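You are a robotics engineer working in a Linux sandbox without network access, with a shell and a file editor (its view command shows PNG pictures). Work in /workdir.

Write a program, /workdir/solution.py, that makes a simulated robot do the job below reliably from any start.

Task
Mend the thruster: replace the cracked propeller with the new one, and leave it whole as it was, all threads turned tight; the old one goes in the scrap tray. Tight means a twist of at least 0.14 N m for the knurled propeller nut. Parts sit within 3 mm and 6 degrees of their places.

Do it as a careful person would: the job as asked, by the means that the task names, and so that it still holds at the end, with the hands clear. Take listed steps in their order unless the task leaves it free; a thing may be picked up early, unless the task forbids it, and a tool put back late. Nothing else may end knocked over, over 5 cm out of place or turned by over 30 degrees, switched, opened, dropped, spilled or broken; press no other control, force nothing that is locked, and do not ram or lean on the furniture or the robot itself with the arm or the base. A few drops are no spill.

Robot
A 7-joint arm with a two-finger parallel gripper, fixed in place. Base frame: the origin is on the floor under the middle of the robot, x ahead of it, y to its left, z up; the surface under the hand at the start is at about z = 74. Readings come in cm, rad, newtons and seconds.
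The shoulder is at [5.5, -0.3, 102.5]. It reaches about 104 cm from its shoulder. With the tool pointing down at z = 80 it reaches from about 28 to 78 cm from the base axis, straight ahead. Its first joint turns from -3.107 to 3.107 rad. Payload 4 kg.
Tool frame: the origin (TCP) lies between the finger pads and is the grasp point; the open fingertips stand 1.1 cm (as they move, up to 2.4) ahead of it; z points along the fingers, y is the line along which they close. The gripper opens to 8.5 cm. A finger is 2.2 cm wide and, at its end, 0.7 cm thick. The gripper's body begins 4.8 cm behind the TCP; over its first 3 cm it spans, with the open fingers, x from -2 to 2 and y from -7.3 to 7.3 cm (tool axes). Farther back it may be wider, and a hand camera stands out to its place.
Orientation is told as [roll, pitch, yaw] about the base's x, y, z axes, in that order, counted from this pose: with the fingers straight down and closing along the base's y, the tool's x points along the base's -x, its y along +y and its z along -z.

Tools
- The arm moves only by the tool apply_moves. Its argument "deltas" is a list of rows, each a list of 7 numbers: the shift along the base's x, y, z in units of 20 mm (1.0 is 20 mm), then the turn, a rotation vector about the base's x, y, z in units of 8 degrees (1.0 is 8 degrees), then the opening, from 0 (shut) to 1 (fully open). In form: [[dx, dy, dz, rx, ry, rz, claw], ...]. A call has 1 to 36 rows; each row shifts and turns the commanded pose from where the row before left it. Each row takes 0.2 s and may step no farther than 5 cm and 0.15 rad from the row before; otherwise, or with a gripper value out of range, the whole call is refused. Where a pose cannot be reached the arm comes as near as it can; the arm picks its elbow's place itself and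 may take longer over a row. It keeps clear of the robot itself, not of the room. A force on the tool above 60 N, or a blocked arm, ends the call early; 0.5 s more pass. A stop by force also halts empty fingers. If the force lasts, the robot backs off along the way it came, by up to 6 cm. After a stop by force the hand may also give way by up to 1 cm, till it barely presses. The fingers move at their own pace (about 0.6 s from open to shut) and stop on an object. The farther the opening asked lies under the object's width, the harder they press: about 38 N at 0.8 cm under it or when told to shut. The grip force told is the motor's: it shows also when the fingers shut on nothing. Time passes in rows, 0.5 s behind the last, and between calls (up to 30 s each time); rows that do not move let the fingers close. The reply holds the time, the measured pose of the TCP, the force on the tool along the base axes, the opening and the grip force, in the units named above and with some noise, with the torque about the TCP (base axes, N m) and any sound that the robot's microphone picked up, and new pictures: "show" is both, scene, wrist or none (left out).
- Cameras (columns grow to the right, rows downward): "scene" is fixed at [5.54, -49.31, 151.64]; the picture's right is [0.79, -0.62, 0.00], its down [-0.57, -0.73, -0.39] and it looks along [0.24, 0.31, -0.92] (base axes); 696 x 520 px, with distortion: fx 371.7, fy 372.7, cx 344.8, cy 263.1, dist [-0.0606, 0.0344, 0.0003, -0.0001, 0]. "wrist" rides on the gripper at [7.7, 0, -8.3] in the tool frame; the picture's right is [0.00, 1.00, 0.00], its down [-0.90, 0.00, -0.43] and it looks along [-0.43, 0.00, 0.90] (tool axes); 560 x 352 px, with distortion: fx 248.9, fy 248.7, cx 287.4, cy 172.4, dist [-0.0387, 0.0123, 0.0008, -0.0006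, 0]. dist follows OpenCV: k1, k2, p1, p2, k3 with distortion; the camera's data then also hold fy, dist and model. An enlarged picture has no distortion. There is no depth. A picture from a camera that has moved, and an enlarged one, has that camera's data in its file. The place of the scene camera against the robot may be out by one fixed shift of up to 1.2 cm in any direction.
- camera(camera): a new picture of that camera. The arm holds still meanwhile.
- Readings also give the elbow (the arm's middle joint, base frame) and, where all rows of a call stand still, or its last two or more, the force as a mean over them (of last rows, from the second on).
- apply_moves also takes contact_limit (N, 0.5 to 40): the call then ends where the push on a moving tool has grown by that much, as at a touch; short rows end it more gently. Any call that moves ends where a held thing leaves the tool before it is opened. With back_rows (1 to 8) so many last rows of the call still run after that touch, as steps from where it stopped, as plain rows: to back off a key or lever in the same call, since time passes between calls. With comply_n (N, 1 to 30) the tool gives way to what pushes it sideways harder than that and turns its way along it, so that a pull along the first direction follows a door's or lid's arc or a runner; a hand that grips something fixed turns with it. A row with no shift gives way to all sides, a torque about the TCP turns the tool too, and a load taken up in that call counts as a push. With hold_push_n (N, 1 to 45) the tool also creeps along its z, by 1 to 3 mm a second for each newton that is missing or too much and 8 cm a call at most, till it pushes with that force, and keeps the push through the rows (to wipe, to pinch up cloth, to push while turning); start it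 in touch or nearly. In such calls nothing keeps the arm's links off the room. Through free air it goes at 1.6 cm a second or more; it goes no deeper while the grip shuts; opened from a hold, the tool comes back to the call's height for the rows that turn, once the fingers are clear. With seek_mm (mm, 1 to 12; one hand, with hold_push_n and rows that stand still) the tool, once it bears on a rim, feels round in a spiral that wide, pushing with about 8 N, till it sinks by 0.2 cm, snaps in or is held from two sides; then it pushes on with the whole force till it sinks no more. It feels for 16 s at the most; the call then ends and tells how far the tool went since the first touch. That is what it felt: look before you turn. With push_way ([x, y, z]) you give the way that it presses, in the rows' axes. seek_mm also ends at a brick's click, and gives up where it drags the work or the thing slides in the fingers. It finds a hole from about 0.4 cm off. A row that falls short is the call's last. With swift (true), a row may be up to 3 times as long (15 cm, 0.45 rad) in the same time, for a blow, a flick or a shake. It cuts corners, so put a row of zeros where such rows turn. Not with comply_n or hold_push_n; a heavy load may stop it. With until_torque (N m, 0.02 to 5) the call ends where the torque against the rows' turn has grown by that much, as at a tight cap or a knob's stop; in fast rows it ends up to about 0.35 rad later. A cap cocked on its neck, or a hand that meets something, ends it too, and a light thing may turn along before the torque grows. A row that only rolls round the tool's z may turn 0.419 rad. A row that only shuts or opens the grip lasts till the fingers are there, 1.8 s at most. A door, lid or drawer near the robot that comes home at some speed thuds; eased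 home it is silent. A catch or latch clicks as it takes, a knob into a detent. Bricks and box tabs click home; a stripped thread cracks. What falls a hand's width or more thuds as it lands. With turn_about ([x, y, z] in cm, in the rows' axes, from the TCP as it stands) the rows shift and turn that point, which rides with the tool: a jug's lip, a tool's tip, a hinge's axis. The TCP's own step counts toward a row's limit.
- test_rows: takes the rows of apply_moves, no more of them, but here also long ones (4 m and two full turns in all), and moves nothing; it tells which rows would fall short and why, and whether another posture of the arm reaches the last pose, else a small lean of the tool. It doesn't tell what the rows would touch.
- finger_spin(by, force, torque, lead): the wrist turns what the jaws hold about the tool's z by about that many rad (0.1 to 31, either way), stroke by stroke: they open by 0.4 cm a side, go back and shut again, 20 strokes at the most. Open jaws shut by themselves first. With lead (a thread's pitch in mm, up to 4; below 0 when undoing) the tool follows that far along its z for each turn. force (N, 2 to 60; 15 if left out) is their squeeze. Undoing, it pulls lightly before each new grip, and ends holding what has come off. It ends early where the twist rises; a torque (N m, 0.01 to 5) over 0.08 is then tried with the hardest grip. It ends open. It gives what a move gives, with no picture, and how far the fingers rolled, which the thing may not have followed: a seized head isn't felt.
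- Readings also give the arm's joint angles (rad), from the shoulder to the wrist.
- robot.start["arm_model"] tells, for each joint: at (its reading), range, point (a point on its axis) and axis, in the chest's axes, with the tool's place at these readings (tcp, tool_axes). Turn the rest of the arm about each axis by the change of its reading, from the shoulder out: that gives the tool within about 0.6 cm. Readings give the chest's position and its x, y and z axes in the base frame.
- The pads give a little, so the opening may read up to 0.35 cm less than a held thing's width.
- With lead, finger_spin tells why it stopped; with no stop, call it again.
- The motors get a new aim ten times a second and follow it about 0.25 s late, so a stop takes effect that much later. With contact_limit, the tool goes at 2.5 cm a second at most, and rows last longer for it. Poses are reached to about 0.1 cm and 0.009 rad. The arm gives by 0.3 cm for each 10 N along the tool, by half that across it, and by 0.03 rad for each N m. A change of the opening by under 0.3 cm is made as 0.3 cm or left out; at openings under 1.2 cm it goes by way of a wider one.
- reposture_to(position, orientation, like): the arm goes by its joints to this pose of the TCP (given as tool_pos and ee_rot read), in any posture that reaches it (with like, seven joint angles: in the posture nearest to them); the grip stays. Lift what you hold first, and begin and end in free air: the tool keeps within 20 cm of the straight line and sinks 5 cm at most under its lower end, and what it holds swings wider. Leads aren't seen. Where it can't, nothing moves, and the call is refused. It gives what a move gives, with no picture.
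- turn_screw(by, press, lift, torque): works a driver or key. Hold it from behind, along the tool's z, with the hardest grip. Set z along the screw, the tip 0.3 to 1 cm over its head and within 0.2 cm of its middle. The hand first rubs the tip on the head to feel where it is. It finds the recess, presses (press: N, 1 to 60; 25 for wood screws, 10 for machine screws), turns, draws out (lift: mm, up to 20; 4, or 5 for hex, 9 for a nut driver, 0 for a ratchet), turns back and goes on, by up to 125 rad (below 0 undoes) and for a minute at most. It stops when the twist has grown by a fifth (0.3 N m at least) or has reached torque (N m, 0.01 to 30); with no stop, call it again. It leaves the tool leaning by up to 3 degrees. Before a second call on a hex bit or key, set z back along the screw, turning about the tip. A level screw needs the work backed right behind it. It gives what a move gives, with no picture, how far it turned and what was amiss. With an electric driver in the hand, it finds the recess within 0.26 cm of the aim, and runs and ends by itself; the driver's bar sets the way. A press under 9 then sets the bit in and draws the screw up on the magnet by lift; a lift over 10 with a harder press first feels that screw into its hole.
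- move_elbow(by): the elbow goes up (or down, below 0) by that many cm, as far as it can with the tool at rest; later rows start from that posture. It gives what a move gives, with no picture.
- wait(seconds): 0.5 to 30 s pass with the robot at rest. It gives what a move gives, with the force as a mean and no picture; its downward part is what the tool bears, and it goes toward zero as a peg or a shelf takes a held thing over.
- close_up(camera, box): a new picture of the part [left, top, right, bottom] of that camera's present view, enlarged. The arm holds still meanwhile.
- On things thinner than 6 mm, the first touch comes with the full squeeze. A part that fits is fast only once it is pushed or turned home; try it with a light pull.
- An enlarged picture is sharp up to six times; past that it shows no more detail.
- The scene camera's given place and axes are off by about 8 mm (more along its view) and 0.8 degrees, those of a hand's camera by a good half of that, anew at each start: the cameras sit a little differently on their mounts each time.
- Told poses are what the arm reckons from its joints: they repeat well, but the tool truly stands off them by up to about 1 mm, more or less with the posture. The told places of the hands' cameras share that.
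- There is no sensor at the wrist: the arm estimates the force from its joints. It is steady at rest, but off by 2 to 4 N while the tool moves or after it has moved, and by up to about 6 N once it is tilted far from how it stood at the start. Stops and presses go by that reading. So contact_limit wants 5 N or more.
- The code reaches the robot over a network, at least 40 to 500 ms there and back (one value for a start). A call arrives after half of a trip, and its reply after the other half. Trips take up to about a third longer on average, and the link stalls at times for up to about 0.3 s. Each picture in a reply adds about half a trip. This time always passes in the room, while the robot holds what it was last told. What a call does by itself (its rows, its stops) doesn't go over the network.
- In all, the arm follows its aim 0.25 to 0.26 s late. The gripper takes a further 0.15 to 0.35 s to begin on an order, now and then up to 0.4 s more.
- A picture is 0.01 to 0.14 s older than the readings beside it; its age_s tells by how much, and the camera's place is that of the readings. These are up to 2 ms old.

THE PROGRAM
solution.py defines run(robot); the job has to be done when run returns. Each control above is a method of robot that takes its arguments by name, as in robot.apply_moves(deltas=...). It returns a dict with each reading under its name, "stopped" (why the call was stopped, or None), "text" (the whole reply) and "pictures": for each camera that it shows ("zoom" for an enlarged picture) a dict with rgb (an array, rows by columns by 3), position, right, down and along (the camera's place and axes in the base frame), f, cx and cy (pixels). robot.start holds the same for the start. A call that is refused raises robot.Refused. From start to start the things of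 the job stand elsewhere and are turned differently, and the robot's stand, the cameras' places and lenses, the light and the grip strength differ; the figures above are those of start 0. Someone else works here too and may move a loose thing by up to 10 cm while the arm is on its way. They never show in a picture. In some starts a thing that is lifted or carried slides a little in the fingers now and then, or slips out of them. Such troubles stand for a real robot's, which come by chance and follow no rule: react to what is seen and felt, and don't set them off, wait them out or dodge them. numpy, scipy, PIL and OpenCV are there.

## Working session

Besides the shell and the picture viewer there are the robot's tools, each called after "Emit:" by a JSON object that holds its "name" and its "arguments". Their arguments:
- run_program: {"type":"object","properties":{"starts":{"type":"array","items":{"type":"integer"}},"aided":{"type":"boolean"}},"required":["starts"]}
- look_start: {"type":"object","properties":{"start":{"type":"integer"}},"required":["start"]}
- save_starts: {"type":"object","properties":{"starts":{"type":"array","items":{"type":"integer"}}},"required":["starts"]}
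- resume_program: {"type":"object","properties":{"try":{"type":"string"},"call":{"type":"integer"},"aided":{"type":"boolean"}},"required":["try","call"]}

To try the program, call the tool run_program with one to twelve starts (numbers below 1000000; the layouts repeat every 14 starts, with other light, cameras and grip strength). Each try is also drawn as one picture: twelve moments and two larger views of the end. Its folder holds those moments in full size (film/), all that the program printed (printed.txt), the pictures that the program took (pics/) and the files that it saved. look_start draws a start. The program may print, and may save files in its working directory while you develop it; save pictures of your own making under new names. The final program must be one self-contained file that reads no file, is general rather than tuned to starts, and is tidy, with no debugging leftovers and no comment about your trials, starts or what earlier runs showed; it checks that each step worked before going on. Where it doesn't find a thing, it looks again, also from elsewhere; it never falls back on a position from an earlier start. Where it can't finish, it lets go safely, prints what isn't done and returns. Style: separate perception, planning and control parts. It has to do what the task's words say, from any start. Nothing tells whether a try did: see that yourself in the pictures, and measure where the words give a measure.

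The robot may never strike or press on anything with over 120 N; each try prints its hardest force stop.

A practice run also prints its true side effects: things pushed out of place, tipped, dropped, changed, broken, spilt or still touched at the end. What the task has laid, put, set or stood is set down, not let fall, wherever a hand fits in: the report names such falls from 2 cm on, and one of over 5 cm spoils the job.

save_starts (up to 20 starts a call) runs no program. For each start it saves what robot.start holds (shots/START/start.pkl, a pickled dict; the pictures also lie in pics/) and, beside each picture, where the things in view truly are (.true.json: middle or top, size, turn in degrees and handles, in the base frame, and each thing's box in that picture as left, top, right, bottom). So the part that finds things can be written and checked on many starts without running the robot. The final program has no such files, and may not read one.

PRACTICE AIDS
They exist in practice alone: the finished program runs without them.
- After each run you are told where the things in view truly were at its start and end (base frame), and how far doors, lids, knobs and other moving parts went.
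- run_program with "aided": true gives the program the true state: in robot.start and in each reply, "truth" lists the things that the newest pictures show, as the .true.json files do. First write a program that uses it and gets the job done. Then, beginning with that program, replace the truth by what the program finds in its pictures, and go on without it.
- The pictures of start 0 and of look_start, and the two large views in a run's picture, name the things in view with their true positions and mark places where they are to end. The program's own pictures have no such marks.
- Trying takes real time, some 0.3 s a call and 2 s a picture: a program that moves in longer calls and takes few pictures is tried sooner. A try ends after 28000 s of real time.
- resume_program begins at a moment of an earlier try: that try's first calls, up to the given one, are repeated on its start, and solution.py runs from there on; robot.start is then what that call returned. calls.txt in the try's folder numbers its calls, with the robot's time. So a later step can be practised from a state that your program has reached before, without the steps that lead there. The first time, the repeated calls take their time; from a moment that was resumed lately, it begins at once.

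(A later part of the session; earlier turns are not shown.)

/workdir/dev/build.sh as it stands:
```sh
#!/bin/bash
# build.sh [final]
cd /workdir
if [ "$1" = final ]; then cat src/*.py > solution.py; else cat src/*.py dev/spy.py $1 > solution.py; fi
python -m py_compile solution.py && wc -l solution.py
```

```bash
cd /workdir && cat src/e_job.py
```

```text
# ---------------------------------------------------------------------------
# The job
# ---------------------------------------------------------------------------

SURE = 0.5                  # least score at which a thing counts as found
SURE_RING = 0.75            # the same for the nut and the washer, which have look-alikes
FAINT = 0.25                # the same for a part in the fingers' shadow or on the shaft
TRIES = 6
TOUCH = 5.0                 # N
SNAP_PUSHES = (22.0, 28.0, 35.0)
TIGHT = 0.3                 # N m: twice what is asked, as the wrist reads it only to 0.1
# Heights at which the parts come to rest when they are slid on: the nut and the cone not yet home.
RESTS = {NEW_PROPELLER: NEW_PROPELLER.seat, WASHER: WASHER.seat,
         NUT: NUT.seat + THREAD_LENGTH, CONE: CONE.seat + 0.12}
# Views of the stand: swings of the wrist, offset (backward, sideways), height.
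SURVEY_POSES = [(2, (-6, 4), 24), (2, (0, 0), CRUISE), (1, (0, 0), CRUISE),
                (1, (-5, 0), 22), (0, (-6, -4), 24), (0, (0, 0), CRUISE)]


class Job:
    """The steps of the repair, and what is known of the bench meanwhile."""

    def __init__(self, robot):
        self.robot = robot
        self.arm = Arm(robot)
        self.eye = Eye(robot, self.arm)
        self.linkage = self.arm.linkage
        self.table = TABLE_ROUGHLY
        self.stand = None           # the shaft's place; its angle is the heading for work there
        self.fence = None           # the line behind which the boards may stand
        self.fitted = [OLD_PROPELLER, WASHER, NUT, CONE]
        self.places = {}            # where the loose things were last seen
        self.hold = HOLD            # from the TCP to the underside of the part that is held

    # -- getting about ------------------------------------------------------

    def travel(self, xy, heading=None, height=CRUISE):
        """Goes up, across at cruising height or above, and to the height asked."""
        arm, z = self.arm, self.table + height
        if arm.aim[2] < self.table + CRUISE - 0.5:
            arm.move_z(self.table + CRUISE, step=1.5)
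        arm.move(at(xy, max(z, self.table + CRUISE)), self.stand.angle if heading is None else heading)
        if height < CRUISE:
            arm.move_z(z, step=1.5)

    def planner(self, but=None):
        places = {thing: place for thing, place in self.places.items() if thing is not but}
        return Planner(self.linkage, self.stand, self.fence, self.fitted, places)

    def feel_down(self, expected, limit=TOUCH, beyond=0.8):
        """Lowers the tool to a touch that is expected at that z; returns its z, or None."""
        arm = self.arm
        while True:
            if arm.aim[2] > expected + 1.2 and arm.move_z(expected + 1.0, step=0.35, limit=limit + 2):
                first = arm.position[2]
            elif arm.move_z(expected - beyond, step=0.15, limit=limit):
                first = arm.position[2]
            else:
                return None
            if first < expected + 0.15:
                return first
            arm.move_z(first + 0.2)
            if arm.move_z(first - 0.7, step=0.15, limit=limit) and arm.position[2] > first - 0.15:
                return arm.position[2]
            if arm.aim[2] < expected - beyond + 0.1:
                return None

    # -- finding things -----------------------------------------------------

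    def find_thruster(self):
        """Finds the stand in one picture and confirms it in another, taken from elsewhere."""
        arm, linkage = self.arm, self.linkage
        bench = Region(linkage.shoulder[:2], linkage.reach + 20)
        views = [View(picture) for picture in self.robot.start["pictures"].values()]
        first = linkage.azimuth(arm.position)
        side = np.copysign(np.pi / 2, linkage.roll(arm.position, arm.heading))
        arm.take_plain_posture(side)

        def look_towards(azimuth, radius):
            turn = wrap(azimuth - linkage.azimuth(arm.aim))
            for bearing in azimuth - np.linspace(turn, 0, int(abs(turn) / 0.8) + 2)[1:]:
                xy = linkage.shoulder[:2] + radius * unit(bearing)
                arm.move(at(xy, self.table + LOOKOUT), bearing + side)
            return self.eye.look()

        for sweep in (0.0, 0.5, -0.5, 1.0, -1.0, 1.5, -1.5, None):
            guesses = [stand for view in views for stand in find_stands(view, bench, self.table)]
            for guess in sorted(guesses, key=lambda stand: -stand.score)[:3]:
                view = look_towards(linkage.azimuth(guess.xy), 48.0)
                for stand in find_stands(view, Region(guess.xy, 12.0), self.table):
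                    if len(find_screws(view, stand, self.table + PLATE.height)) >= 2:
                        return stand
            if sweep is not None:
                views = [look_towards(first + sweep, 42.0)]
        raise Unfinished("the thruster was not found")

    def adopt_stand(self, stand):
        """Takes the stand's long way as the working heading, on the side handier for the wrist."""
        azimuth = self.linkage.azimuth(stand.xy)
        if self.stand is None:
            self.stand = Place(stand.xy, azimuth + wrap(stand.angle - azimuth, np.pi))
        else:
            self.stand = stand
        back = azimuth + wrap(stand.angle + np.pi / 2 - azimuth, np.pi)
        self.fence = Place(stand.xy + BOARD_BEHIND * unit(back), back)

    def survey(self):
        """Finds the thruster and the table's level, and calibrates the camera on the thruster."""
        self.adopt_stand(self.find_thruster())
        swing = np.copysign(1.3, self.linkage.roll(self.stand.xy, self.stand.angle))
        for attempt in range(3):
            overviews, close_ups = [], []
            for turns, aside, height in SURVEY_POSES:
                self.travel(self.stand.xy + turned(aside, self.fence.angle),
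                            self.stand.angle - turns * swing, height + attempt)
                overviews.append(self.eye.look())
                close_ups.append(self.eye.close_up(at(self.stand.xy, self.table + 11.5), 2.8))
            self.touch_table()
            result = calibrate(overviews, close_ups, self.stand, self.table)
            if result:
                break
        else:
            raise Unfinished("the pictures of the thruster do not agree")
        self.eye.mount = result[0]
        self.adopt_stand(result[1])
        region = Region(self.stand.xy, 32.0, self.fence)
        for thing in (TRAY, NEW_PROPELLER):
            fits = [find_widely(view.remount(self.eye.mount), thing, region, self.table)
                    for view in (overviews[0], overviews[3], overviews[4])]
            best = max(fits, key=lambda fit: fit.score)
            if best.score > SURE / 2:
                self.places[thing] = best

    def touch_table(self):
        self.arm.set_opening(2.0)
        self.travel(self.free_spot(0.0), height=FINGERTIPS + 2.5)
        z = self.feel_down(self.table + FINGERTIPS, beyond=2.0)
        if z is None:
            raise Unfinished("the table was not felt")
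        self.table = z - FINGERTIPS
        self.arm.move_z(self.table + CRUISE)
        self.arm.set_opening(FULL_OPENING)

    def free_spot(self, half_length):
        """Looks for bare table near the stand: from where the hand is, then from higher up."""
        front = self.stand.xy - IN_FRONT * unit(self.fence.angle)
        for height in (None, CRUISE + 4, LOOKOUT):
            if height:
                self.travel(front, height=height)
            points, bare = free_space(self.eye.look(), front, self.table, 26.0)
            spot = self.planner().free_spot(points, bare, half_length)
            if spot is not None:
                return spot
        raise Unfinished("there is no free place on the table")

    def ground(self, xy):
        """The height of what a loose part at xy lies on."""
        if self.stand.covers(PLATE, xy):
            return PLATE.height
        if TRAY in self.places and self.places[TRAY].covers(TRAY, xy):
            return TRAY_FLOOR
        return 0.0

    def sight(self, view, thing, near, radius):
        """The thing in a whole picture, on whatever it lies, or None."""
        place = find_widely(view, thing, Region(near, radius, self.fence), self.table)
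        if thing is not TRAY and self.ground(place.xy):
            level = self.table + self.ground(place.xy)
            place = find_widely(view, thing, Region(place.xy, 2.0), level)
        return place if place.score > SURE else None

    def look_over(self, xy, height):
        """A picture from above xy, or from as near to that as the boards allow."""
        beyond = max(self.fence.local(xy)[0] + 5.0, 0)
        self.travel(xy - beyond * unit(self.fence.angle), height=height)
        return self.eye.look()

    def locate(self, thing):
        """Looks where a loose thing was last seen, then all round, until it is seen from above."""
        last = self.places[thing].xy if thing in self.places else self.stand.xy
        for offset in search_offsets([(10.0, 4), (20.0, 6)]):
            near = last + turned(offset, self.stand.angle)
            for _ in range(3):
                place = self.sight(self.look_over(near, CRUISE + 3), thing, near, 18.0)
                if place is None:
                    break
                if distance(place.xy, near) > 2.5:
                    near = place.xy
                elif thing in (NUT, WASHER) and place.score < SURE_RING:
                    break
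                else:
                    self.places[thing] = place
                    return place
        raise Lost(f"the {thing.name} was not found")

    def see_closely(self, part, near, z):
        """The best fit of the part with its underside at z, in a close-up."""
        view = self.eye.close_up(at(near, z + 0.6 * part.height), part.radius + 1.4)
        return find_closely(view, part, near, z)

    def blade_heading(self, propeller):
        """The heading along a propeller on the shaft; the stand's, where it does not show clearly."""
        self.travel(self.stand.xy)
        blades = find_widely(self.eye.look(), propeller, Region(self.stand.xy, 1.0),
                             self.table + propeller.seat)
        return self.stand.angle + (blades.score > SURE) * wrap(blades.angle - self.stand.angle, np.pi)

    def check_seated(self, part):
        self.travel(self.stand.xy)
        place = self.see_closely(part, self.stand.xy, self.table + part.seat)
        if place.score < FAINT or distance(place.xy, self.stand.xy) > 0.2:
            raise Setback("it is not seen in its seat")

    # -- handling parts -----------------------------------------------------

    def let_go(self):
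        """Opens the fingers a little and lifts them clear."""
        self.arm.set_opening(self.arm.reading["width"] + 1.0)
        self.arm.move_z(self.arm.aim[2] + 2.5, step=0.6)
        self.arm.move_z(self.table + CRUISE)

    def hover(self, part, hand, height):
        """Brings the open fingers just over a part that lies at this height."""
        tips = at(hand.xy, self.table + height + part.height + 2.0)
        goal = self.linkage.tcp_over(tips, hand.angle, part.opening)
        self.arm.set_opening(part.opening)
        self.travel(goal[:2], hand.angle)
        if self.arm.move_z(goal[2], step=0.5, limit=TOUCH + 3):
            raise Missed("the hand met something on its way down")

    def take_hold(self, part, hand, height):
        """From just over a part, brings the fingers down round it and grips it."""
        arm = self.arm
        tips = at(hand.xy, self.table + height + HOLD - FINGERTIPS)
        goal = self.linkage.tcp_over(tips, hand.angle, part.opening)
        arm.settle(goal + (part.height + 1.0) * UP, hand.angle)
        if arm.move_z(goal[2], step=0.3, limit=TOUCH + 1) and arm.position[2] > goal[2] + 0.2:
            raise Missed("the fingers met something on their way down")
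        arm.grip(part)
        self.hold = arm.position[2] - self.table - height

    def slide_clear(self, part, place, height):
        """Draws a part over the table with the shut fingertips pressed lightly on its top."""
        arm, planner, top = self.arm, self.planner(part), height + part.height
        goal = planner.slide(part, place, height)
        heading = planner.hand(place.xy, 0.0, top).angle
        press = self.linkage.tcp_over(at(place.xy, self.table + top), heading, 0.0)
        self.travel(press[:2], heading)
        arm.set_opening(0)
        z = self.feel_down(press[2], beyond=0.5)
        if z is None:
            raise Setback("it is no longer there")
        arm.move_z(z - 0.4)
        arm.move(arm.aim + at(goal - place.xy, 0), step=0.3)
        arm.move_z(z + 1.5, step=0.5)
        self.places[part] = Place(goal, place.angle)

    def pick_up(self, part, awkward):
        """Picks a loose part up, first moving it where it is hemmed in, awkward or far out."""
        for _ in range(TRIES):
            place = self.locate(part)
            height = self.ground(place.xy)
            hand = self.planner(part).grasp(part, place, height)
            if part is not CONE and (awkward or hand.score < LEAST_ROOM):
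                self.slide_clear(part, place, height)
                awkward = False
                continue
            self.hover(part, hand, height)
            if part is not OLD_PROPELLER:
                seen = self.see_closely(part, place.xy, self.table + height)
                if seen.score < SURE:
                    raise Setback("it is no longer there")
                hand.xy = seen.xy
            self.take_hold(part, hand, height)
            del self.places[part]
            upright = self.linkage.lean(self.arm.aim) < 0.02
            self.arm.move_z(self.arm.aim[2] + 2.0, step=0.5)
            if upright:
                return
            self.park()
        raise Unfinished(f"the {part.name} cannot be picked up")

    def park(self):
        """Sets the held part down on a free spot."""
        part = self.arm.load
        if self.arm.aim[2] < self.table + CRUISE - 0.5:
            self.travel(self.arm.aim[:2])
        self.travel(self.free_spot(part.outline[:, 0].max()), height=HOLD + 4.0)
        z = self.feel_down(self.table + HOLD)
        if z is None or z > self.table + HOLD + 1.5:
            raise Setback("it did not come to rest on the table")
        self.places[part] = Place(self.arm.position[:2], self.arm.heading)
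        self.let_go()

    def take_off(self, part):
        """Takes the topmost part off the shaft."""
        hand = Place(self.stand.xy, self.blade_heading(part) if part.has_blades else self.stand.angle)
        self.hover(part, hand, part.seat)
        self.take_hold(part, hand, part.seat)
        if part is NUT:
            self.unscrew()
        self.fitted.remove(part)
        self.arm.move_z(self.table + SHAFT_TOP + HOLD + 0.8, step=0.3)
        self.travel(self.stand.xy)

    def face_nut(self, turned_up):
        """Puts the open fingers squarely round the nut, which is that many rad from its seat."""
        height = NUT.seat + np.clip(turned_up / (2 * np.pi) * THREAD_PITCH, 0, THREAD_LENGTH)
        self.arm.move(at(self.stand.xy, self.table + height + HOLD), self.stand.angle)

    def unscrew(self):
        turned_up = 0.0
        for _ in range(TRIES):
            stop = self.arm.spin(by=-4 * np.pi, force=30, lead=-10 * THREAD_PITCH)
            if "come off" in stop:
                self.arm.grip(NUT)
                return
            turned_up -= self.arm.reading["fingers rolled"]
            self.face_nut(turned_up)
        raise Unfinished("the nut does not come off")

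    def screw_down(self):
        """Runs the nut down its thread until a further try no longer turns it."""
        turned_up = THREAD_LENGTH / THREAD_PITCH * 2 * np.pi
        for _ in range(TRIES + 2):
            stop = self.arm.spin(by=4 * np.pi, force=15, torque=TIGHT, lead=10 * THREAD_PITCH)
            rolled = self.arm.reading["fingers rolled"]
            turned_up -= rolled
            if "torque" in stop and rolled < 1.0:
                if turned_up > 2 * np.pi:
                    raise Setback("it binds before it is down")
                return
            self.face_nut(turned_up)
        raise Setback("it does not come tight")

    def put_on(self):
        """Slides the held part down the shaft, allowing for how it sits in the fingers."""
        arm, part = self.arm, self.arm.load
        self.travel(self.stand.xy)
        seen = self.see_closely(part, arm.position[:2], arm.position[2] - self.hold)
        offset = seen.xy - arm.position[:2]
        if seen.score < FAINT or np.linalg.norm(offset) > 0.7:
            raise Setback("it sits badly in the fingers")
        tip, rest = self.table + self.hold + np.array([SHAFT_TOP, RESTS[part]])
        arm.settle(at(self.stand.xy - offset, tip + 1.4))
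        z = self.feel_down(rest, limit=TOUCH + 2)
        if z is not None and z > rest + 0.2:
            arm.seek_hole()
        if abs(arm.position[2] - rest) > 0.6 or distance(arm.position[:2] + offset, self.stand.xy) > 0.55:
            arm.move_z(tip + 1.5, step=0.4)
            raise Setback("it does not go on the shaft")
        self.fitted.append(part)

    # -- the steps ----------------------------------------------------------

    def free_hand(self):
        if self.arm.load in self.fitted:
            self.let_go()
        elif self.arm.load is not None:
            self.park()

    def rethink(self, part, setback):
        """Decides whether to seek a part on the shaft or on the table after a setback."""
        here = self.arm.position[:2]
        if self.arm.load is not None or not isinstance(setback, (Dropped, Missed, Lost)):
            return
        if part in self.fitted:
            self.fitted.remove(part)
        if isinstance(setback, Lost) or (isinstance(setback, Dropped)
                                         and distance(here, self.stand.xy) < 6.0):
            self.fitted.append(part)
            self.places.pop(part, None)
        else:
            self.places.setdefault(part, Place(here))

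    def bring(self, part, deliver):
        """Fetches a part from wherever it is and delivers it, starting afresh after a setback."""
        awkward = False
        for _ in range(TRIES + 2):
            try:
                self.free_hand()
                if part in self.fitted:
                    self.take_off(part)
                else:
                    self.pick_up(part, awkward)
                deliver()
                return
            except Setback as setback:
                print(f"The {part.name}: {setback}; looking again")
                awkward = isinstance(setback, Missed) and part not in self.fitted
                self.rethink(part, setback)
        raise Unfinished(f"the {part.name} could not be brought to its place")

    def scrap(self):
        """Lays the held propeller lengthwise in the tray, and sees that it lies there."""
        tray = self.locate(TRAY)
        azimuth = self.linkage.azimuth(tray.xy)
        heading = azimuth + wrap(tray.angle - azimuth, np.pi)
        tips = at(tray.xy, self.table + TRAY_FLOOR + HOLD - FINGERTIPS)
        goal = self.linkage.tcp_over(tips, heading, 0.0)
        self.travel(goal[:2], heading, TRAY.height + HOLD + 2.5)
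        z = self.feel_down(goal[2])
        if z is None or z > goal[2] + 1.5:
            raise Setback("it did not reach the tray's floor")
        self.places[OLD_PROPELLER] = Place(tray.xy, tray.angle)
        self.let_go()
        self.arm.set_opening(FULL_OPENING)
        tray, propeller = self.locate(TRAY), self.locate(OLD_PROPELLER)
        if not all(tray.covers(TRAY, tip) for tip in propeller.world([[8.9, 0], [-8.9, 0]])):
            raise Setback("it does not lie in the tray")

    def fit_propeller(self):
        """Seats the held propeller and turns it to lie along the stand, as the old one did."""
        self.put_on()
        for _ in range(3):
            self.let_go()
            self.check_seated(NEW_PROPELLER)
            hand = Place(self.stand.xy, self.blade_heading(NEW_PROPELLER))
            if abs(hand.angle - self.stand.angle) < 0.04:
                return
            self.hover(NEW_PROPELLER, hand, NEW_PROPELLER.seat)
            self.take_hold(NEW_PROPELLER, hand, NEW_PROPELLER.seat)
            self.arm.move(self.arm.aim, self.stand.angle)
        raise Setback("it lies askew")

    def fit_washer(self):
        self.put_on()
        self.let_go()
        self.check_seated(WASHER)

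    def fit_nut(self):
        """Puts the nut on its thread, takes it afresh on the shaft's axis and tightens it."""
        self.put_on()
        self.arm.set_opening(NUT.opening)
        self.face_nut(np.inf)
        self.arm.grip(NUT)
        self.arm.move_z(self.arm.aim[2] - 0.8, step=0.15, limit=TOUCH)
        self.screw_down()
        self.let_go()
        self.check_seated(NUT)

    def fit_cone(self):
        """Puts the cone on the shaft's tip and pushes it home."""
        self.arm.sounds.clear()
        self.put_on()
        for push in SNAP_PUSHES:
            self.arm.move_z(self.arm.aim[2] - 3.0, step=0.15, limit=push)
            if "snap" in " ".join(self.arm.sounds):
                break
        else:
            raise Setback("it does not snap home")
        self.let_go()
        self.check_seated(CONE)

    def steps(self):
        return [
            ("find the thruster", self.survey),
            ("take the cone off", lambda: self.bring(CONE, self.park)),
            ("unscrew the nut", lambda: self.bring(NUT, self.park)),
            ("take the washer off", lambda: self.bring(WASHER, self.park)),
            ("scrap the cracked propeller", lambda: self.bring(OLD_PROPELLER, self.scrap)),
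            ("fit the new propeller", lambda: self.bring(NEW_PROPELLER, self.fit_propeller)),
            ("put the washer back", lambda: self.bring(WASHER, self.fit_washer)),
            ("tighten the nut", lambda: self.bring(NUT, self.fit_nut)),
            ("put the cone back", lambda: self.bring(CONE, self.fit_cone)),
        ]

    def withdraw(self):
        """Sets down whatever is still held, and takes the hand clear."""
        if self.stand is None:
            return
        self.free_hand()
        self.travel(self.stand.xy - IN_FRONT * unit(self.fence.angle), height=CRUISE + 8)
        self.arm.set_opening(FULL_OPENING)


def run(robot):
    job = Job(robot)
    steps = job.steps()
    for number, (name, step) in enumerate(steps):
        try:
            step()
        except (Unfinished, Setback, robot.Refused) as trouble:
            print(f"Stopped: {trouble}. Not done: {', '.join(name for name, _ in steps[number:])}.")
            break
        print(f"Done: {name}")
    try:
        job.withdraw()
    except (Unfinished, Setback, robot.Refused) as trouble:
        print(f"The hand could not withdraw: {trouble}")
```

```bash
cd /workdir && dev/build.sh final && cp -r src dev/src_v2 && cat dev/spy.py && cat dev/x_seek.py && cat dev/sum.sh
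```

```text
1236 solution.py


# ======================= DEV ONLY =======================
import traceback as _tb, inspect as _insp, pickle as _pk, json as _js, os as _os
_log = open('log.txt', 'a', buffering=1)
def _L(*a): print(*a, file=_log)
np.set_printoptions(precision=3, suppress=True, linewidth=200)
_T = {t.name: t for t in (TRAY, CONE, NUT, WASHER, OLD_PROPELLER, NEW_PROPELLER)}
_J = []
def _pl(p): return None if p is None else (np.array(p.xy), float(p.angle))
def _state():
    j = _J[0]; a = j.arm
    return dict(hold=j.hold, table=j.table, stand=_pl(j.stand), fence=_pl(j.fence), fitted=[p.name for p in j.fitted], places={t.name: _pl(p) for t, p in j.places.items()},
                mount=j.eye.mount, white=j.eye.white, opening=a.opening, load=a.load and a.load.name, aim=a.aim, aim_axes=a.aim_axes)
class _Spy:
    def __init__(s, r): s._r = r; s.start = r.start; s.Refused = r.Refused; s.n = 0; s.last = r.start; s.seen = {}; s.st = open('states.pkl', 'ab')
    def __getattr__(s, name):
        f = getattr(s._r, name)
        def call(**k):
            if _J: _pk.dump((s.n, _state(), {a: b for a, b in s.last.items() if a not in ('pictures', 'truth')}), s.st); s.st.flush()
            s.n += 1
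            st = [fr.function for fr in _insp.stack(0)[1:9] if fr.function not in ('send', '<genexpr>', '<lambda>', 'move_z', 'run', '_run0', 'w', 'bring', '<module>', '_run_code')]
            try: r = f(**k)
            except s.Refused as e: _L(s.n, name, 'REFUSED', e); raise
            kk = {a: b for a, b in k.items() if a not in ('deltas', 'camera')}
            if 'tool_pos' in r:
                s.last = r
                extra = [l for l in r['text'].split('\n') if not l.startswith(('t:', 'tool_pos', 'ee_rot', 'ft_force', 'wrist_torque', 'width', 'grip_force', 'joint', 'elbow', 'chest', 'mean force', 'stopped'))]
                _L(s.n, '<'.join(st[:3]), kk or '', 't', r['t'], r['tool_pos'], r['ee_rot'], 'F', r['ft_force'], 'w', r['width'], 'j3,7', r['joint angles'][2], r['joint angles'][6], r['stopped'] or '', '|'.join(extra))
            else: _L(s.n, '<'.join(st[:3]), name, kk or '')
            for t in r.get('truth', []):
                if 'centre' in t or 'top' in t:
                    v = (t.get('centre', t.get('top')), t.get('yaw'), t.get('tilt'))
                    if s.seen.get(t['name']) != v and r.get('pictures'):
                        s.seen[t['name']] = v
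                        _L('      TRUE', t['name'], *v, 'rel', np.round(np.array(v[0]) - s.last['tool_pos'], 2))
            return r
        return call
def _trace(name, owner=None):
    f = getattr(owner, name) if owner else globals()[name]
    def w(*a, **k):
        r = f(*a, **k)
        _L('      ', name, [x.name for x in a if isinstance(x, Thing)], r)
        return r
    if owner: setattr(owner, name, w)
    else: globals()[name] = w
for _n in ('find_widely', 'find_closely', 'calibrate'): _trace(_n)
_trace('slide', Planner); _trace('free_spot', Planner); _trace('hover', Job)
_init0 = Job.__init__
def _init(self, robot): _init0(self, robot); _J.append(self)
Job.__init__ = _init
_print0 = print
def print(*a, **k):
    _print0(*a, **k)
    if 'file' not in k: _print0('   >>>', *a, file=_log)
_run0 = run
def run(robot):
    _pk.dump({a: b for a, b in robot.start.items()}, open('start.pkl', 'wb'))
    try: _run0(_Spy(robot))
    except Exception: _L(_tb.format_exc()); print(_tb.format_exc()[-600:])
def _resume(robot, d, n):
    """the Job as it was after call n of the try in d"""
    f = open(d + '/states.pkl', 'rb'); spy = _Spy(robot); spy.start = _pk.load(open(d + '/start.pkl', 'rb')); spy.n = n
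    while True:
        k, s, last = _pk.load(f)
        if k == n: break
    _pk.dump(spy.start, open('start.pkl', 'wb'))
    j = Job(spy); a = j.arm; P = lambda p: Place(*p)
    j.table, j.stand, j.fence = s['table'], P(s['stand']), P(s['fence'])
    j.fitted = [_T[x] for x in s['fitted']]; j.places = {_T[x]: P(p) for x, p in s['places'].items()}
    j.hold = s.get('hold', HOLD)
    j.eye.mount, j.eye.white = s['mount'], s['white']
    a.reading = spy.last = last; a.opening, a.load, a.aim, a.aim_axes = s['opening'], _T.get(s['load']), s['aim'], s['aim_axes']
    return j


def run(robot):
    d = '/workdir/runs/019_start9'; f = open(d + '/states.pkl', 'rb'); n = min(((abs(r[2]['t'] - robot.start['t']), r[0]) for r in [_pk.load(f) for _ in range(300)]))[1]
    j = _resume(robot, d, n); arm = j.arm; part = arm.load
    seen = j.see_closely(part, arm.position[:2], arm.position[2] - HOLD)
    xy = j.stand.xy - (seen.xy - arm.position[:2])
    tip, rest = j.table + HOLD + np.array([SHAFT_TOP, RESTS[part]])
    for off in ([0, 0], [0.2, 0], [0, 0.2], [-0.3, 0], [0, -0.3], [0.3, 0.25]):
        arm.settle(at(xy + turned(off, j.stand.angle), tip + 1.2))
        z = j.feel_down(rest, limit=7)
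        msg = f'{off} first {z - tip:.2f}'
        if z > rest + 0.3:
            t0 = arm.reading['t']
            arm.send([(np.zeros(3), np.zeros(3))] * 2, hold_push_n=12, seek_mm=5)
            arm.aim = arm.position
            msg += f' after {arm.position[2] - tip:.2f} (rest {rest - tip:.2f}) xy {turned(arm.position[:2] - xy, -j.stand.angle)} {arm.reading["t"] - t0:.0f}s F {arm.reading["ft_force"]} ' + str(arm.reading['stopped'])[17:70]
        print(msg)
        arm.move_z(j.table + CRUISE, step=0.4)
        s = j.see_closely(part, arm.position[:2], arm.position[2] - HOLD); print('    in hand', turned(s.xy - arm.position[:2], -j.stand.angle), round(s.score, 2))
#!/bin/bash
# sum.sh NNN : one line per try
for d in /workdir/runs/$1_start*; do python - $d <<'P'
import sys,re
d=sys.argv[1]; L=open(d+'/log.txt').read().split('\n')
def sc(tag,fn):
    o=[]
    for i,l in enumerate(L):
        if tag in l:
            for x in L[i+1:i+25]:
                if re.match(r'\d+ ',x): break
                if fn in x: o.append(x.split("'")[1].split()[-1][:3]+re.search(r'score=(-?[\d.]{1,4})',x).group(1)[1:])
    return ' '.join(o)
print(d.split('/')[-1],'cal',[re.search(r'score=([\d.]{4})',l).group(1) if 'score' in l else None for l in L if 'calibrate [' in l],'seek',sum('seek_hole' in l for l in L),'slide',sum(' slide [' in l for l in L),'| wide',sc('look<look_over','find_widely'),'| near',sc('see_closely<pick_up','find_closely'),'| hand',sc('see_closely<put_on','find_closely'),'| seat',sc('see_closely<check','find_closely'))
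P
done
```

Emit:
{"name": "run_program", "arguments": {"starts": [200,201,202,203,204,205,206,207,208,209,210,211]}}

```text
start 200: the program ran to its end; ended at 809 s after 235 calls; force stops 0; side effects: none; picture: runs/025_start200/film.png
truly, at the start (base frame, cm): new propeller middle [45.9, -52.5, 74.5], turned 74.0 degrees; blue clamp washer middle [34.5, -55.7, 82.5], turned -135.0 degrees; knurled propeller nut middle [34.5, -55.7, 83.6], turned -135.0 degrees; yellow spinner cone middle [34.5, -55.7, 85.6], turned -135.0 degrees; cracked propeller middle [34.5, -55.7, 81.5], turned -135.0 degrees; scrap tray top [17.1, -61.0, 74.4], turned -49.0 degrees
truly, at the end (base frame, cm): new propeller middle [34.5, -55.7, 81.5], turned 48.0 degrees; blue clamp washer middle [34.5, -55.7, 82.5], turned -135.0 degrees; knurled propeller nut middle [34.5, -55.7, 83.6], turned -137.0 degrees; yellow spinner cone middle [34.5, -55.7, 85.6], turned -135.0 degrees; cracked propeller middle [17.1, -61.2, 74.9], turned -49.0 degrees; scrap tray top [17.1, -61.0, 74.4], turned -49.0 degrees; scrap tray middle [17.1, -61.0, 75.2], turned -49.0 degrees; thruster leaflet middle [57.3, -71.7, 87.3], turned -138.0 degrees
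Done: find the thruster
Done: take the cone off
Done: unscrew the nut
Done: take the washer off
Done: scrap the cracked propeller
Done: fit the new propeller
Done: put the washer back
Done: tighten the nut
Done: put the cone back

start 201: the program ran to its end; ended at 804 s after 254 calls; force stops 0; side effects: none; picture: runs/025_start201/film.png
truly, at the start (base frame, cm): new propeller middle [26.7, -64.8, 74.5], turned 81.0 degrees; knurled propeller nut middle [10.0, -58.8, 83.6], turned 180.0 degrees; yellow spinner cone middle [10.0, -58.8, 85.6], turned -180.0 degrees; cracked propeller middle [10.0, -58.8, 81.5], turned 180.0 degrees; scrap tray top [-0.8, -58.0, 74.4], turned -91.0 degrees
truly, at the end (base frame, cm): new propeller middle [10.0, -58.8, 81.5], turned 0.0 degrees; blue clamp washer middle [10.1, -58.8, 82.5], turned -180.0 degrees; knurled propeller nut middle [10.0, -58.8, 83.6], turned -113.0 degrees; yellow spinner cone middle [10.0, -58.8, 85.6], turned -180.0 degrees; cracked propeller middle [-0.6, -58.1, 74.9], turned 89.0 degrees; scrap tray top [-0.8, -58.0, 74.4], turned -91.0 degrees; scrap tray middle [-0.8, -58.0, 75.2], turned -91.0 degrees; blue rubber damper middle [-23.5, -51.8, 75.3], turned -180.0 degrees; blue rubber damper middle [-23.5, -57.8, 75.3], turned -180.0 degrees; thruster leaflet middle [13.9, -86.0, 87.3], turned 178.0 degrees
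truly, parts that move: teal mailer right inner wall turns from 90 (shut) to 0 (open) degrees: 0 at the start, 0 to 0 on the way, 0 at the end
Done: find the thruster
Done: take the cone off
Done: unscrew the nut
Done: take the washer off
Done: scrap the cracked propeller
Done: fit the new propeller
Done: put the washer back
Done: tighten the nut
Done: put the cone back

start 202: the program ran to its end; ended at 785 s after 254 calls; force stops 0; side effects: none; picture: runs/025_start202/film.png
truly, at the start (base frame, cm): new propeller middle [37.8, -53.8, 74.5], turned -43.0 degrees; blue clamp washer middle [31.0, -59.3, 82.5], turned -135.0 degrees; knurled propeller nut middle [31.0, -59.3, 83.6], turned -135.0 degrees; yellow spinner cone middle [31.0, -59.3, 85.6], turned -135.0 degrees; cracked propeller middle [31.0, -59.3, 81.5], turned -135.0 degrees; scrap tray top [16.2, -71.6, 74.4], turned -39.0 degrees; scrap tray middle [16.2, -71.6, 75.2], turned -39.0 degrees; blue rubber damper middle [2.3, -78.0, 75.3], turned -135.0 degrees
truly, at the end (base frame, cm): new propeller middle [30.9, -59.3, 81.5], turned 44.0 degrees; blue clamp washer middle [31.0, -59.3, 82.5], turned -135.0 degrees; knurled propeller nut middle [31.0, -59.3, 83.6], turned -136.0 degrees; yellow spinner cone middle [31.0, -59.3, 85.6], turned -135.0 degrees; cracked propeller middle [16.1, -71.6, 74.9], turned -39.0 degrees; scrap tray top [16.2, -71.6, 74.4], turned -39.0 degrees; scrap tray middle [16.2, -71.6, 75.2], turned -39.0 degrees; blue rubber damper middle [2.3, -78.0, 75.3], turned -135.0 degrees; blue rubber damper middle [6.6, -82.2, 75.3], turned -135.0 degrees; thruster leaflet middle [48.2, -80.4, 87.3], turned -129.0 degrees
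Done: find the thruster
Done: take the cone off
Done: unscrew the nut
Done: take the washer off
Done: scrap the cracked propeller
Done: fit the new propeller
Done: put the washer back
Done: tighten the nut
Done: put the cone back

start 203: the program ran to its end; ended at 781 s after 249 calls; force stops 0; side effects: none; picture: runs/025_start203/film.png
truly, at the start (base frame, cm): new propeller middle [42.2, -52.2, 74.5], turned 171.0 degrees; blue clamp washer middle [31.0, -59.3, 82.5], turned -135.0 degrees; knurled propeller nut middle [31.0, -59.3, 83.6], turned -135.0 degrees; yellow spinner cone middle [31.0, -59.3, 85.6], turned -135.0 degrees; cracked propeller middle [31.0, -59.3, 81.5], turned -135.0 degrees; scrap tray top [19.0, -70.9, 74.4], turned -21.0 degrees
truly, at the end (base frame, cm): new propeller middle [31.0, -59.3, 81.5], turned -136.0 degrees; blue clamp washer middle [31.0, -59.3, 82.5], turned -135.0 degrees; knurled propeller nut middle [31.0, -59.3, 83.6], turned -135.0 degrees; yellow spinner cone middle [31.0, -59.3, 85.6], turned -135.0 degrees; cracked propeller middle [19.0, -71.0, 74.9], turned -22.0 degrees; scrap tray top [19.0, -70.9, 74.4], turned -21.0 degrees; scrap tray middle [19.0, -70.9, 75.2], turned -21.0 degrees; blue rubber damper middle [2.3, -78.0, 75.3], turned -135.0 degrees; blue rubber damper middle [6.6, -82.2, 75.3], turned -135.0 degrees; thruster leaflet middle [53.6, -76.4, 87.3], turned -136.0 degrees
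Done: find the thruster
Done: take the cone off
Done: unscrew the nut
Done: take the washer off
Done: scrap the cracked propeller
Done: fit the new propeller
Done: put the washer back
Done: tighten the nut
Done: put the cone back

start 204: the program ran to its end; ended at 782 s after 236 calls; force stops 0; side effects: none; picture: runs/025_start204/film.png
truly, at the start (base frame, cm): new propeller middle [43.8, -30.8, 74.5], turned -117.0 degrees; blue clamp washer middle [34.5, -55.7, 82.5], turned -135.0 degrees; knurled propeller nut middle [34.5, -55.7, 83.6], turned -135.0 degrees; yellow spinner cone middle [34.5, -55.7, 85.6], turned -135.0 degrees; cracked propeller middle [34.5, -55.7, 81.5], turned -135.0 degrees; scrap tray top [17.1, -72.5, 74.4], turned -41.0 degrees
truly, at the end (base frame, cm): new propeller middle [34.5, -55.8, 81.5], turned -136.0 degrees; blue clamp washer middle [34.4, -55.7, 82.5], turned -156.0 degrees; knurled propeller nut middle [34.5, -55.7, 83.6], turned -158.0 degrees; yellow spinner cone middle [34.5, -55.7, 85.6], turned -135.0 degrees; cracked propeller middle [17.2, -72.7, 74.9], turned -37.0 degrees; scrap tray top [17.1, -72.5, 74.4], turned -41.0 degrees; scrap tray middle [17.1, -72.5, 75.2], turned -41.0 degrees; thruster leaflet middle [57.4, -66.2, 87.3], turned -150.0 degrees
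truly, parts that move: teal mailer right inner wall turns from 90 (shut) to 0 (open) degrees: 0 at the start, 0 to 0 on the way, 0 at the end; teal mailer right wall top turns from 90 (shut) to 0 (open) degrees: 0 at the start, 0 to 0 on the way, 0 at the end; teal mailer right front ear turns from 90 (shut) to 0 (open) degrees: -0 at the start, -0 to -0 on the way, -0 at the end; teal mailer right outer wall turns from 90 (shut) to 0 (open) degrees: -0 at the start, -0 to -0 on the way, -0 at the end; teal mailer right back ear turns from 90 (shut) to 0 (open) degrees: 0 at the start, 0 to 0 on the way, 0 at the end
Done: find the thruster
Done: take the cone off
Done: unscrew the nut
Done: take the washer off
Done: scrap the cracked propeller
Done: fit the new propeller
Done: put the washer back
Done: tighten the nut
Done: put the cone back

start 205: the program ran to its end; ended at 835 s after 252 calls; force stops 0; side effects: none; picture: runs/025_start205/film.png
truly, at the start (base frame, cm): new propeller middle [32.4, -40.2, 74.5], turned 41.0 degrees; blue clamp washer middle [27.4, -62.8, 82.5], turned -135.0 degrees; knurled propeller nut middle [27.4, -62.8, 83.6], turned -135.0 degrees; yellow spinner cone middle [27.4, -62.8, 85.6], turned -135.0 degrees; cracked propeller middle [27.4, -62.8, 81.5], turned -135.0 degrees; scrap tray top [17.8, -71.6, 74.4], turned -33.0 degrees
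truly, at the end (base frame, cm): new propeller middle [27.4, -62.8, 81.5], turned 44.0 degrees; blue clamp washer middle [27.5, -62.8, 82.5], turned -157.0 degrees; knurled propeller nut middle [27.4, -62.8, 83.6], turned -136.0 degrees; yellow spinner cone middle [27.4, -62.8, 85.6], turned -135.0 degrees; cracked propeller middle [17.7, -71.8, 74.9], turned -32.0 degrees; scrap tray top [17.8, -71.6, 74.4], turned -33.0 degrees; scrap tray middle [17.8, -71.6, 75.2], turned -33.0 degrees; blue rubber damper middle [-1.2, -81.5, 75.3], turned -135.0 degrees; blue rubber damper middle [3.0, -85.8, 75.3], turned -135.0 degrees; thruster leaflet middle [50.6, -78.1, 87.3], turned -141.0 degrees
truly, parts that move: teal mailer right inner wall turns from 90 (shut) to 0 (open) degrees: 0 at the start, 0 to 0 on the way, 0 at the end; teal mailer right wall top turns from 90 (shut) to 0 (open) degrees: 0 at the start, 0 to 0 on the way, 0 at the end
Done: find the thruster
Done: take the cone off
Done: unscrew the nut
Done: take the washer off
Done: scrap the cracked propeller
Done: fit the new propeller
The washer: it is no longer there; looking again
Done: put the washer back
Done: tighten the nut
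Done: put the cone back

start 206: the program ran to its end; ended at 143 s after 102 calls; force stops 0; side effects: none; picture: runs/025_start206/film.png
truly, at the start (base frame, cm): new propeller middle [42.0, -42.0, 74.5], turned -103.0 degrees; blue clamp washer middle [34.5, -55.7, 82.5], turned -135.0 degrees; knurled propeller nut middle [34.5, -55.7, 83.6], turned -135.0 degrees; yellow spinner cone middle [34.5, -55.7, 85.6], turned -135.0 degrees; cracked propeller middle [34.5, -55.7, 81.5], turned -135.0 degrees; scrap tray top [21.8, -73.9, 74.4], turned -51.0 degrees
truly, at the end (base frame, cm): new propeller middle [42.0, -42.0, 74.5], turned -103.0 degrees; blue clamp washer middle [34.5, -55.7, 82.5], turned -135.0 degrees; knurled propeller nut middle [34.5, -55.7, 83.6], turned -135.0 degrees; yellow spinner cone middle [20.8, -49.8, 74.9], turned 55.0 degrees; cracked propeller middle [34.5, -55.7, 81.5], turned -135.0 degrees; scrap tray top [21.8, -73.9, 74.4], turned -51.0 degrees; scrap tray middle [21.8, -73.9, 75.2], turned -51.0 degrees; thruster leaflet middle [54.6, -64.2, 87.3], turned -132.0 degrees
Done: find the thruster
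The spinner cone: it left the fingers; looking again
The spinner cone: it is no longer there; looking again
The spinner cone: it is no longer there; looking again
The spinner cone: it is no longer there; looking again
The spinner cone: it is no longer there; looking again
The spinner cone: it is no longer there; looking again
The spinner cone: it is no longer there; looking again
The spinner cone: it is no longer there; looking again
Stopped: the spinner cone could not be brought to its place. Not done: take the cone off, unscrew the nut, take the washer off, scrap the cracked propeller, fit the new propeller, put the washer back, tighten the nut, put the cone back.

start 207: the program ran to its end; ended at 759 s after 240 calls; force stops 0; side effects: none; picture: runs/025_start207/film.png
truly, at the start (base frame, cm): new propeller middle [56.4, 1.0, 74.5], turned -176.0 degrees; blue clamp washer middle [58.8, -10.0, 82.5], turned -90.0 degrees; knurled propeller nut middle [58.8, -10.0, 83.6], turned -90.0 degrees; yellow spinner cone middle [58.8, -10.0, 85.6], turned -90.0 degrees; cracked propeller middle [58.8, -10.0, 81.5], turned -90.0 degrees; scrap tray top [51.4, -22.5, 74.4], turned -30.0 degrees
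truly, at the end (base frame, cm): new propeller middle [58.8, -10.0, 81.5], turned 89.0 degrees; blue clamp washer middle [58.8, -10.0, 82.5], turned -90.0 degrees; knurled propeller nut middle [58.8, -10.0, 83.6], turned 93.0 degrees; yellow spinner cone middle [58.8, -10.0, 85.6], turned -90.0 degrees; cracked propeller middle [51.5, -22.6, 74.9], turned -30.0 degrees; scrap tray top [51.4, -22.5, 74.4], turned -30.0 degrees; scrap tray middle [51.4, -22.5, 75.2], turned -30.0 degrees; blue rubber damper middle [51.8, -43.5, 75.3], turned -90.0 degrees; blue rubber damper middle [57.8, -43.5, 75.3], turned -90.0 degrees; thruster leaflet middle [85.6, 0.6, 87.3], turned -91.0 degrees
Done: find the thruster
Done: take the cone off
Done: unscrew the nut
Done: take the washer off
Done: scrap the cracked propeller
Done: fit the new propeller
Done: put the washer back
Done: tighten the nut
Done: put the cone back

start 208: the program ran to its end; ended at 885 s after 260 calls; force stops 0; side effects: none; picture: runs/025_start208/film.png
truly, at the start (base frame, cm): new propeller middle [27.9, -44.9, 74.5], turned 58.0 degrees; blue clamp washer middle [34.5, -55.7, 82.5], turned -135.0 degrees; knurled propeller nut middle [34.5, -55.7, 83.6], turned -135.0 degrees; yellow spinner cone middle [34.5, -55.7, 85.6], turned -135.0 degrees; cracked propeller middle [34.5, -55.7, 81.5], turned -135.0 degrees; scrap tray top [17.5, -62.9, 74.4], turned -40.0 degrees
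truly, at the end (base frame, cm): new propeller middle [34.5, -55.8, 81.5], turned 44.0 degrees; blue clamp washer middle [34.5, -55.8, 82.5], turned -111.0 degrees; knurled propeller nut middle [34.5, -55.7, 83.6], turned -140.0 degrees; yellow spinner cone middle [34.5, -55.7, 85.6], turned -150.0 degrees; cracked propeller middle [17.4, -63.1, 74.9], turned -48.0 degrees; scrap tray top [17.5, -62.9, 74.4], turned -40.0 degrees; scrap tray middle [17.5, -62.9, 75.2], turned -40.0 degrees; blue rubber damper middle [5.9, -74.5, 75.3], turned -135.0 degrees; blue rubber damper middle [10.1, -78.7, 75.3], turned -135.0 degrees; thruster leaflet middle [49.5, -79.1, 87.3], turned -134.0 degrees
Done: find the thruster
Done: take the cone off
Done: unscrew the nut
Done: take the washer off
Done: scrap the cracked propeller
Done: fit the new propeller
The washer: it is no longer there; looking again
Done: put the washer back
Done: tighten the nut
Done: put the cone back

start 209: the program ran to its end; ended at 793 s after 259 calls; force stops 0; side effects: none; picture: runs/025_start209/film.png
truly, at the start (base frame, cm): new propeller middle [53.8, -42.6, 74.5], turned 8.0 degrees; blue clamp washer middle [38.0, -52.2, 82.5], turned -135.0 degrees; knurled propeller nut middle [38.0, -52.2, 83.6], turned -135.0 degrees; yellow spinner cone middle [38.0, -52.2, 85.6], turned -135.0 degrees; cracked propeller middle [38.0, -52.2, 81.5], turned -135.0 degrees; scrap tray top [28.8, -63.0, 74.4], turned -15.0 degrees; address label middle [72.9, -23.4, 81.5], turned -135.0 degrees
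truly, at the end (base frame, cm): new propeller middle [38.1, -52.2, 81.5], turned 45.0 degrees; blue clamp washer middle [38.1, -52.3, 82.5], turned -135.0 degrees; knurled propeller nut middle [38.0, -52.2, 83.6], turned -134.0 degrees; yellow spinner cone middle [38.0, -52.2, 85.6], turned -90.0 degrees; cracked propeller middle [28.9, -63.2, 74.9], turned -15.0 degrees; scrap tray top [28.9, -63.0, 74.4], turned -15.0 degrees; scrap tray middle [28.9, -63.0, 75.2], turned -15.0 degrees; blue rubber damper middle [9.4, -70.9, 75.3], turned -135.0 degrees; blue rubber damper middle [13.6, -75.2, 75.3], turned -135.0 degrees; thruster leaflet middle [61.1, -67.1, 87.3], turned -129.0 degrees
truly, parts that move: teal mailer right inner wall turns from 90 (shut) to 0 (open) degrees: 0 at the start, 0 to 0 on the way, 0 at the end; teal mailer right wall top turns from 90 (shut) to 0 (open) degrees: 0 at the start, 0 to 0 on the way, 0 at the end
Done: find the thruster
Done: take the cone off
Done: unscrew the nut
Done: take the washer off
Done: scrap the cracked propeller
Done: fit the new propeller
Done: put the washer back
Done: tighten the nut
The spinner cone: it is no longer there; looking again
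Done: put the cone back

start 210: the program ran to its end; ended at 777 s after 242 calls; force stops 0; side effects: none; picture: runs/025_start210/film.png
truly, at the start (base frame, cm): new propeller middle [58.3, -38.7, 74.5], turned -173.0 degrees; blue clamp washer middle [45.1, -52.2, 82.5], turned -135.0 degrees; knurled propeller nut middle [45.1, -52.2, 83.6], turned -135.0 degrees; yellow spinner cone middle [45.1, -52.2, 85.6], turned -135.0 degrees; cracked propeller middle [45.1, -52.2, 81.5], turned -135.0 degrees; scrap tray top [32.5, -67.6, 74.4], turned -42.0 degrees
truly, at the end (base frame, cm): new propeller middle [45.1, -52.2, 81.5], turned -136.0 degrees; blue clamp washer middle [45.1, -52.3, 82.5], turned -135.0 degrees; knurled propeller nut middle [45.1, -52.2, 83.6], turned -135.0 degrees; yellow spinner cone middle [45.1, -52.2, 85.6], turned -135.0 degrees; cracked propeller middle [32.5, -67.7, 74.9], turned -42.0 degrees; scrap tray top [32.5, -67.6, 74.4], turned -42.0 degrees; scrap tray middle [32.5, -67.6, 75.2], turned -42.0 degrees; blue rubber damper middle [16.5, -70.9, 75.3], turned -135.0 degrees; blue rubber damper middle [20.7, -75.2, 75.3], turned -135.0 degrees; thruster leaflet middle [63.1, -71.9, 87.3], turned -135.0 degrees
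truly, parts that move: teal mailer right inner wall turns from 90 (shut) to 0 (open) degrees: 0 at the start, 0 to 0 on the way, 0 at the end; teal mailer right wall top turns from 90 (shut) to 0 (open) degrees: 0 at the start, 0 to 0 on the way, 0 at the end
Done: find the thruster
Done: take the cone off
Done: unscrew the nut
Done: take the washer off
Done: scrap the cracked propeller
Done: fit the new propeller
Done: put the washer back
Done: tighten the nut
Done: put the cone back

start 211: the program ran to its end; ended at 804 s after 251 calls; force stops 0; side effects: none; picture: runs/025_start211/film.png
truly, at the start (base frame, cm): new propeller middle [18.9, -50.4, 74.5], turned 30.0 degrees; blue clamp washer middle [23.9, -59.3, 82.5], turned -135.0 degrees; knurled propeller nut middle [23.9, -59.3, 83.6], turned -135.0 degrees; yellow spinner cone middle [23.9, -59.3, 85.6], turned -135.0 degrees; cracked propeller middle [23.9, -59.3, 81.5], turned -135.0 degrees; scrap tray top [7.7, -72.9, 74.4], turned -55.0 degrees; address label middle [58.7, -30.5, 81.5], turned -135.0 degrees; label feeder middle [61.9, -33.7, 77.7], turned -135.0 degrees
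truly, at the end (base frame, cm): new propeller middle [23.9, -59.3, 81.5], turned 45.0 degrees; blue clamp washer middle [23.9, -59.2, 82.5], turned -135.0 degrees; knurled propeller nut middle [23.9, -59.3, 83.6], turned -138.0 degrees; yellow spinner cone middle [23.9, -59.3, 85.6], turned -135.0 degrees; cracked propeller middle [7.8, -73.1, 74.9], turned -55.0 degrees; scrap tray top [7.7, -72.9, 74.4], turned -55.0 degrees; scrap tray middle [7.7, -72.9, 75.2], turned -55.0 degrees; blue rubber damper middle [-4.8, -78.0, 75.3], turned -135.0 degrees; blue rubber damper middle [-0.5, -82.2, 75.3], turned -135.0 degrees; thruster leaflet middle [44.4, -78.2, 87.3], turned -134.0 degrees
Done: find the thruster
Done: take the cone off
Done: unscrew the nut
Done: take the washer off
Done: scrap the cracked propeller
Done: fit the new propeller
Done: put the washer back
Done: tighten the nut
Done: put the cone back
```

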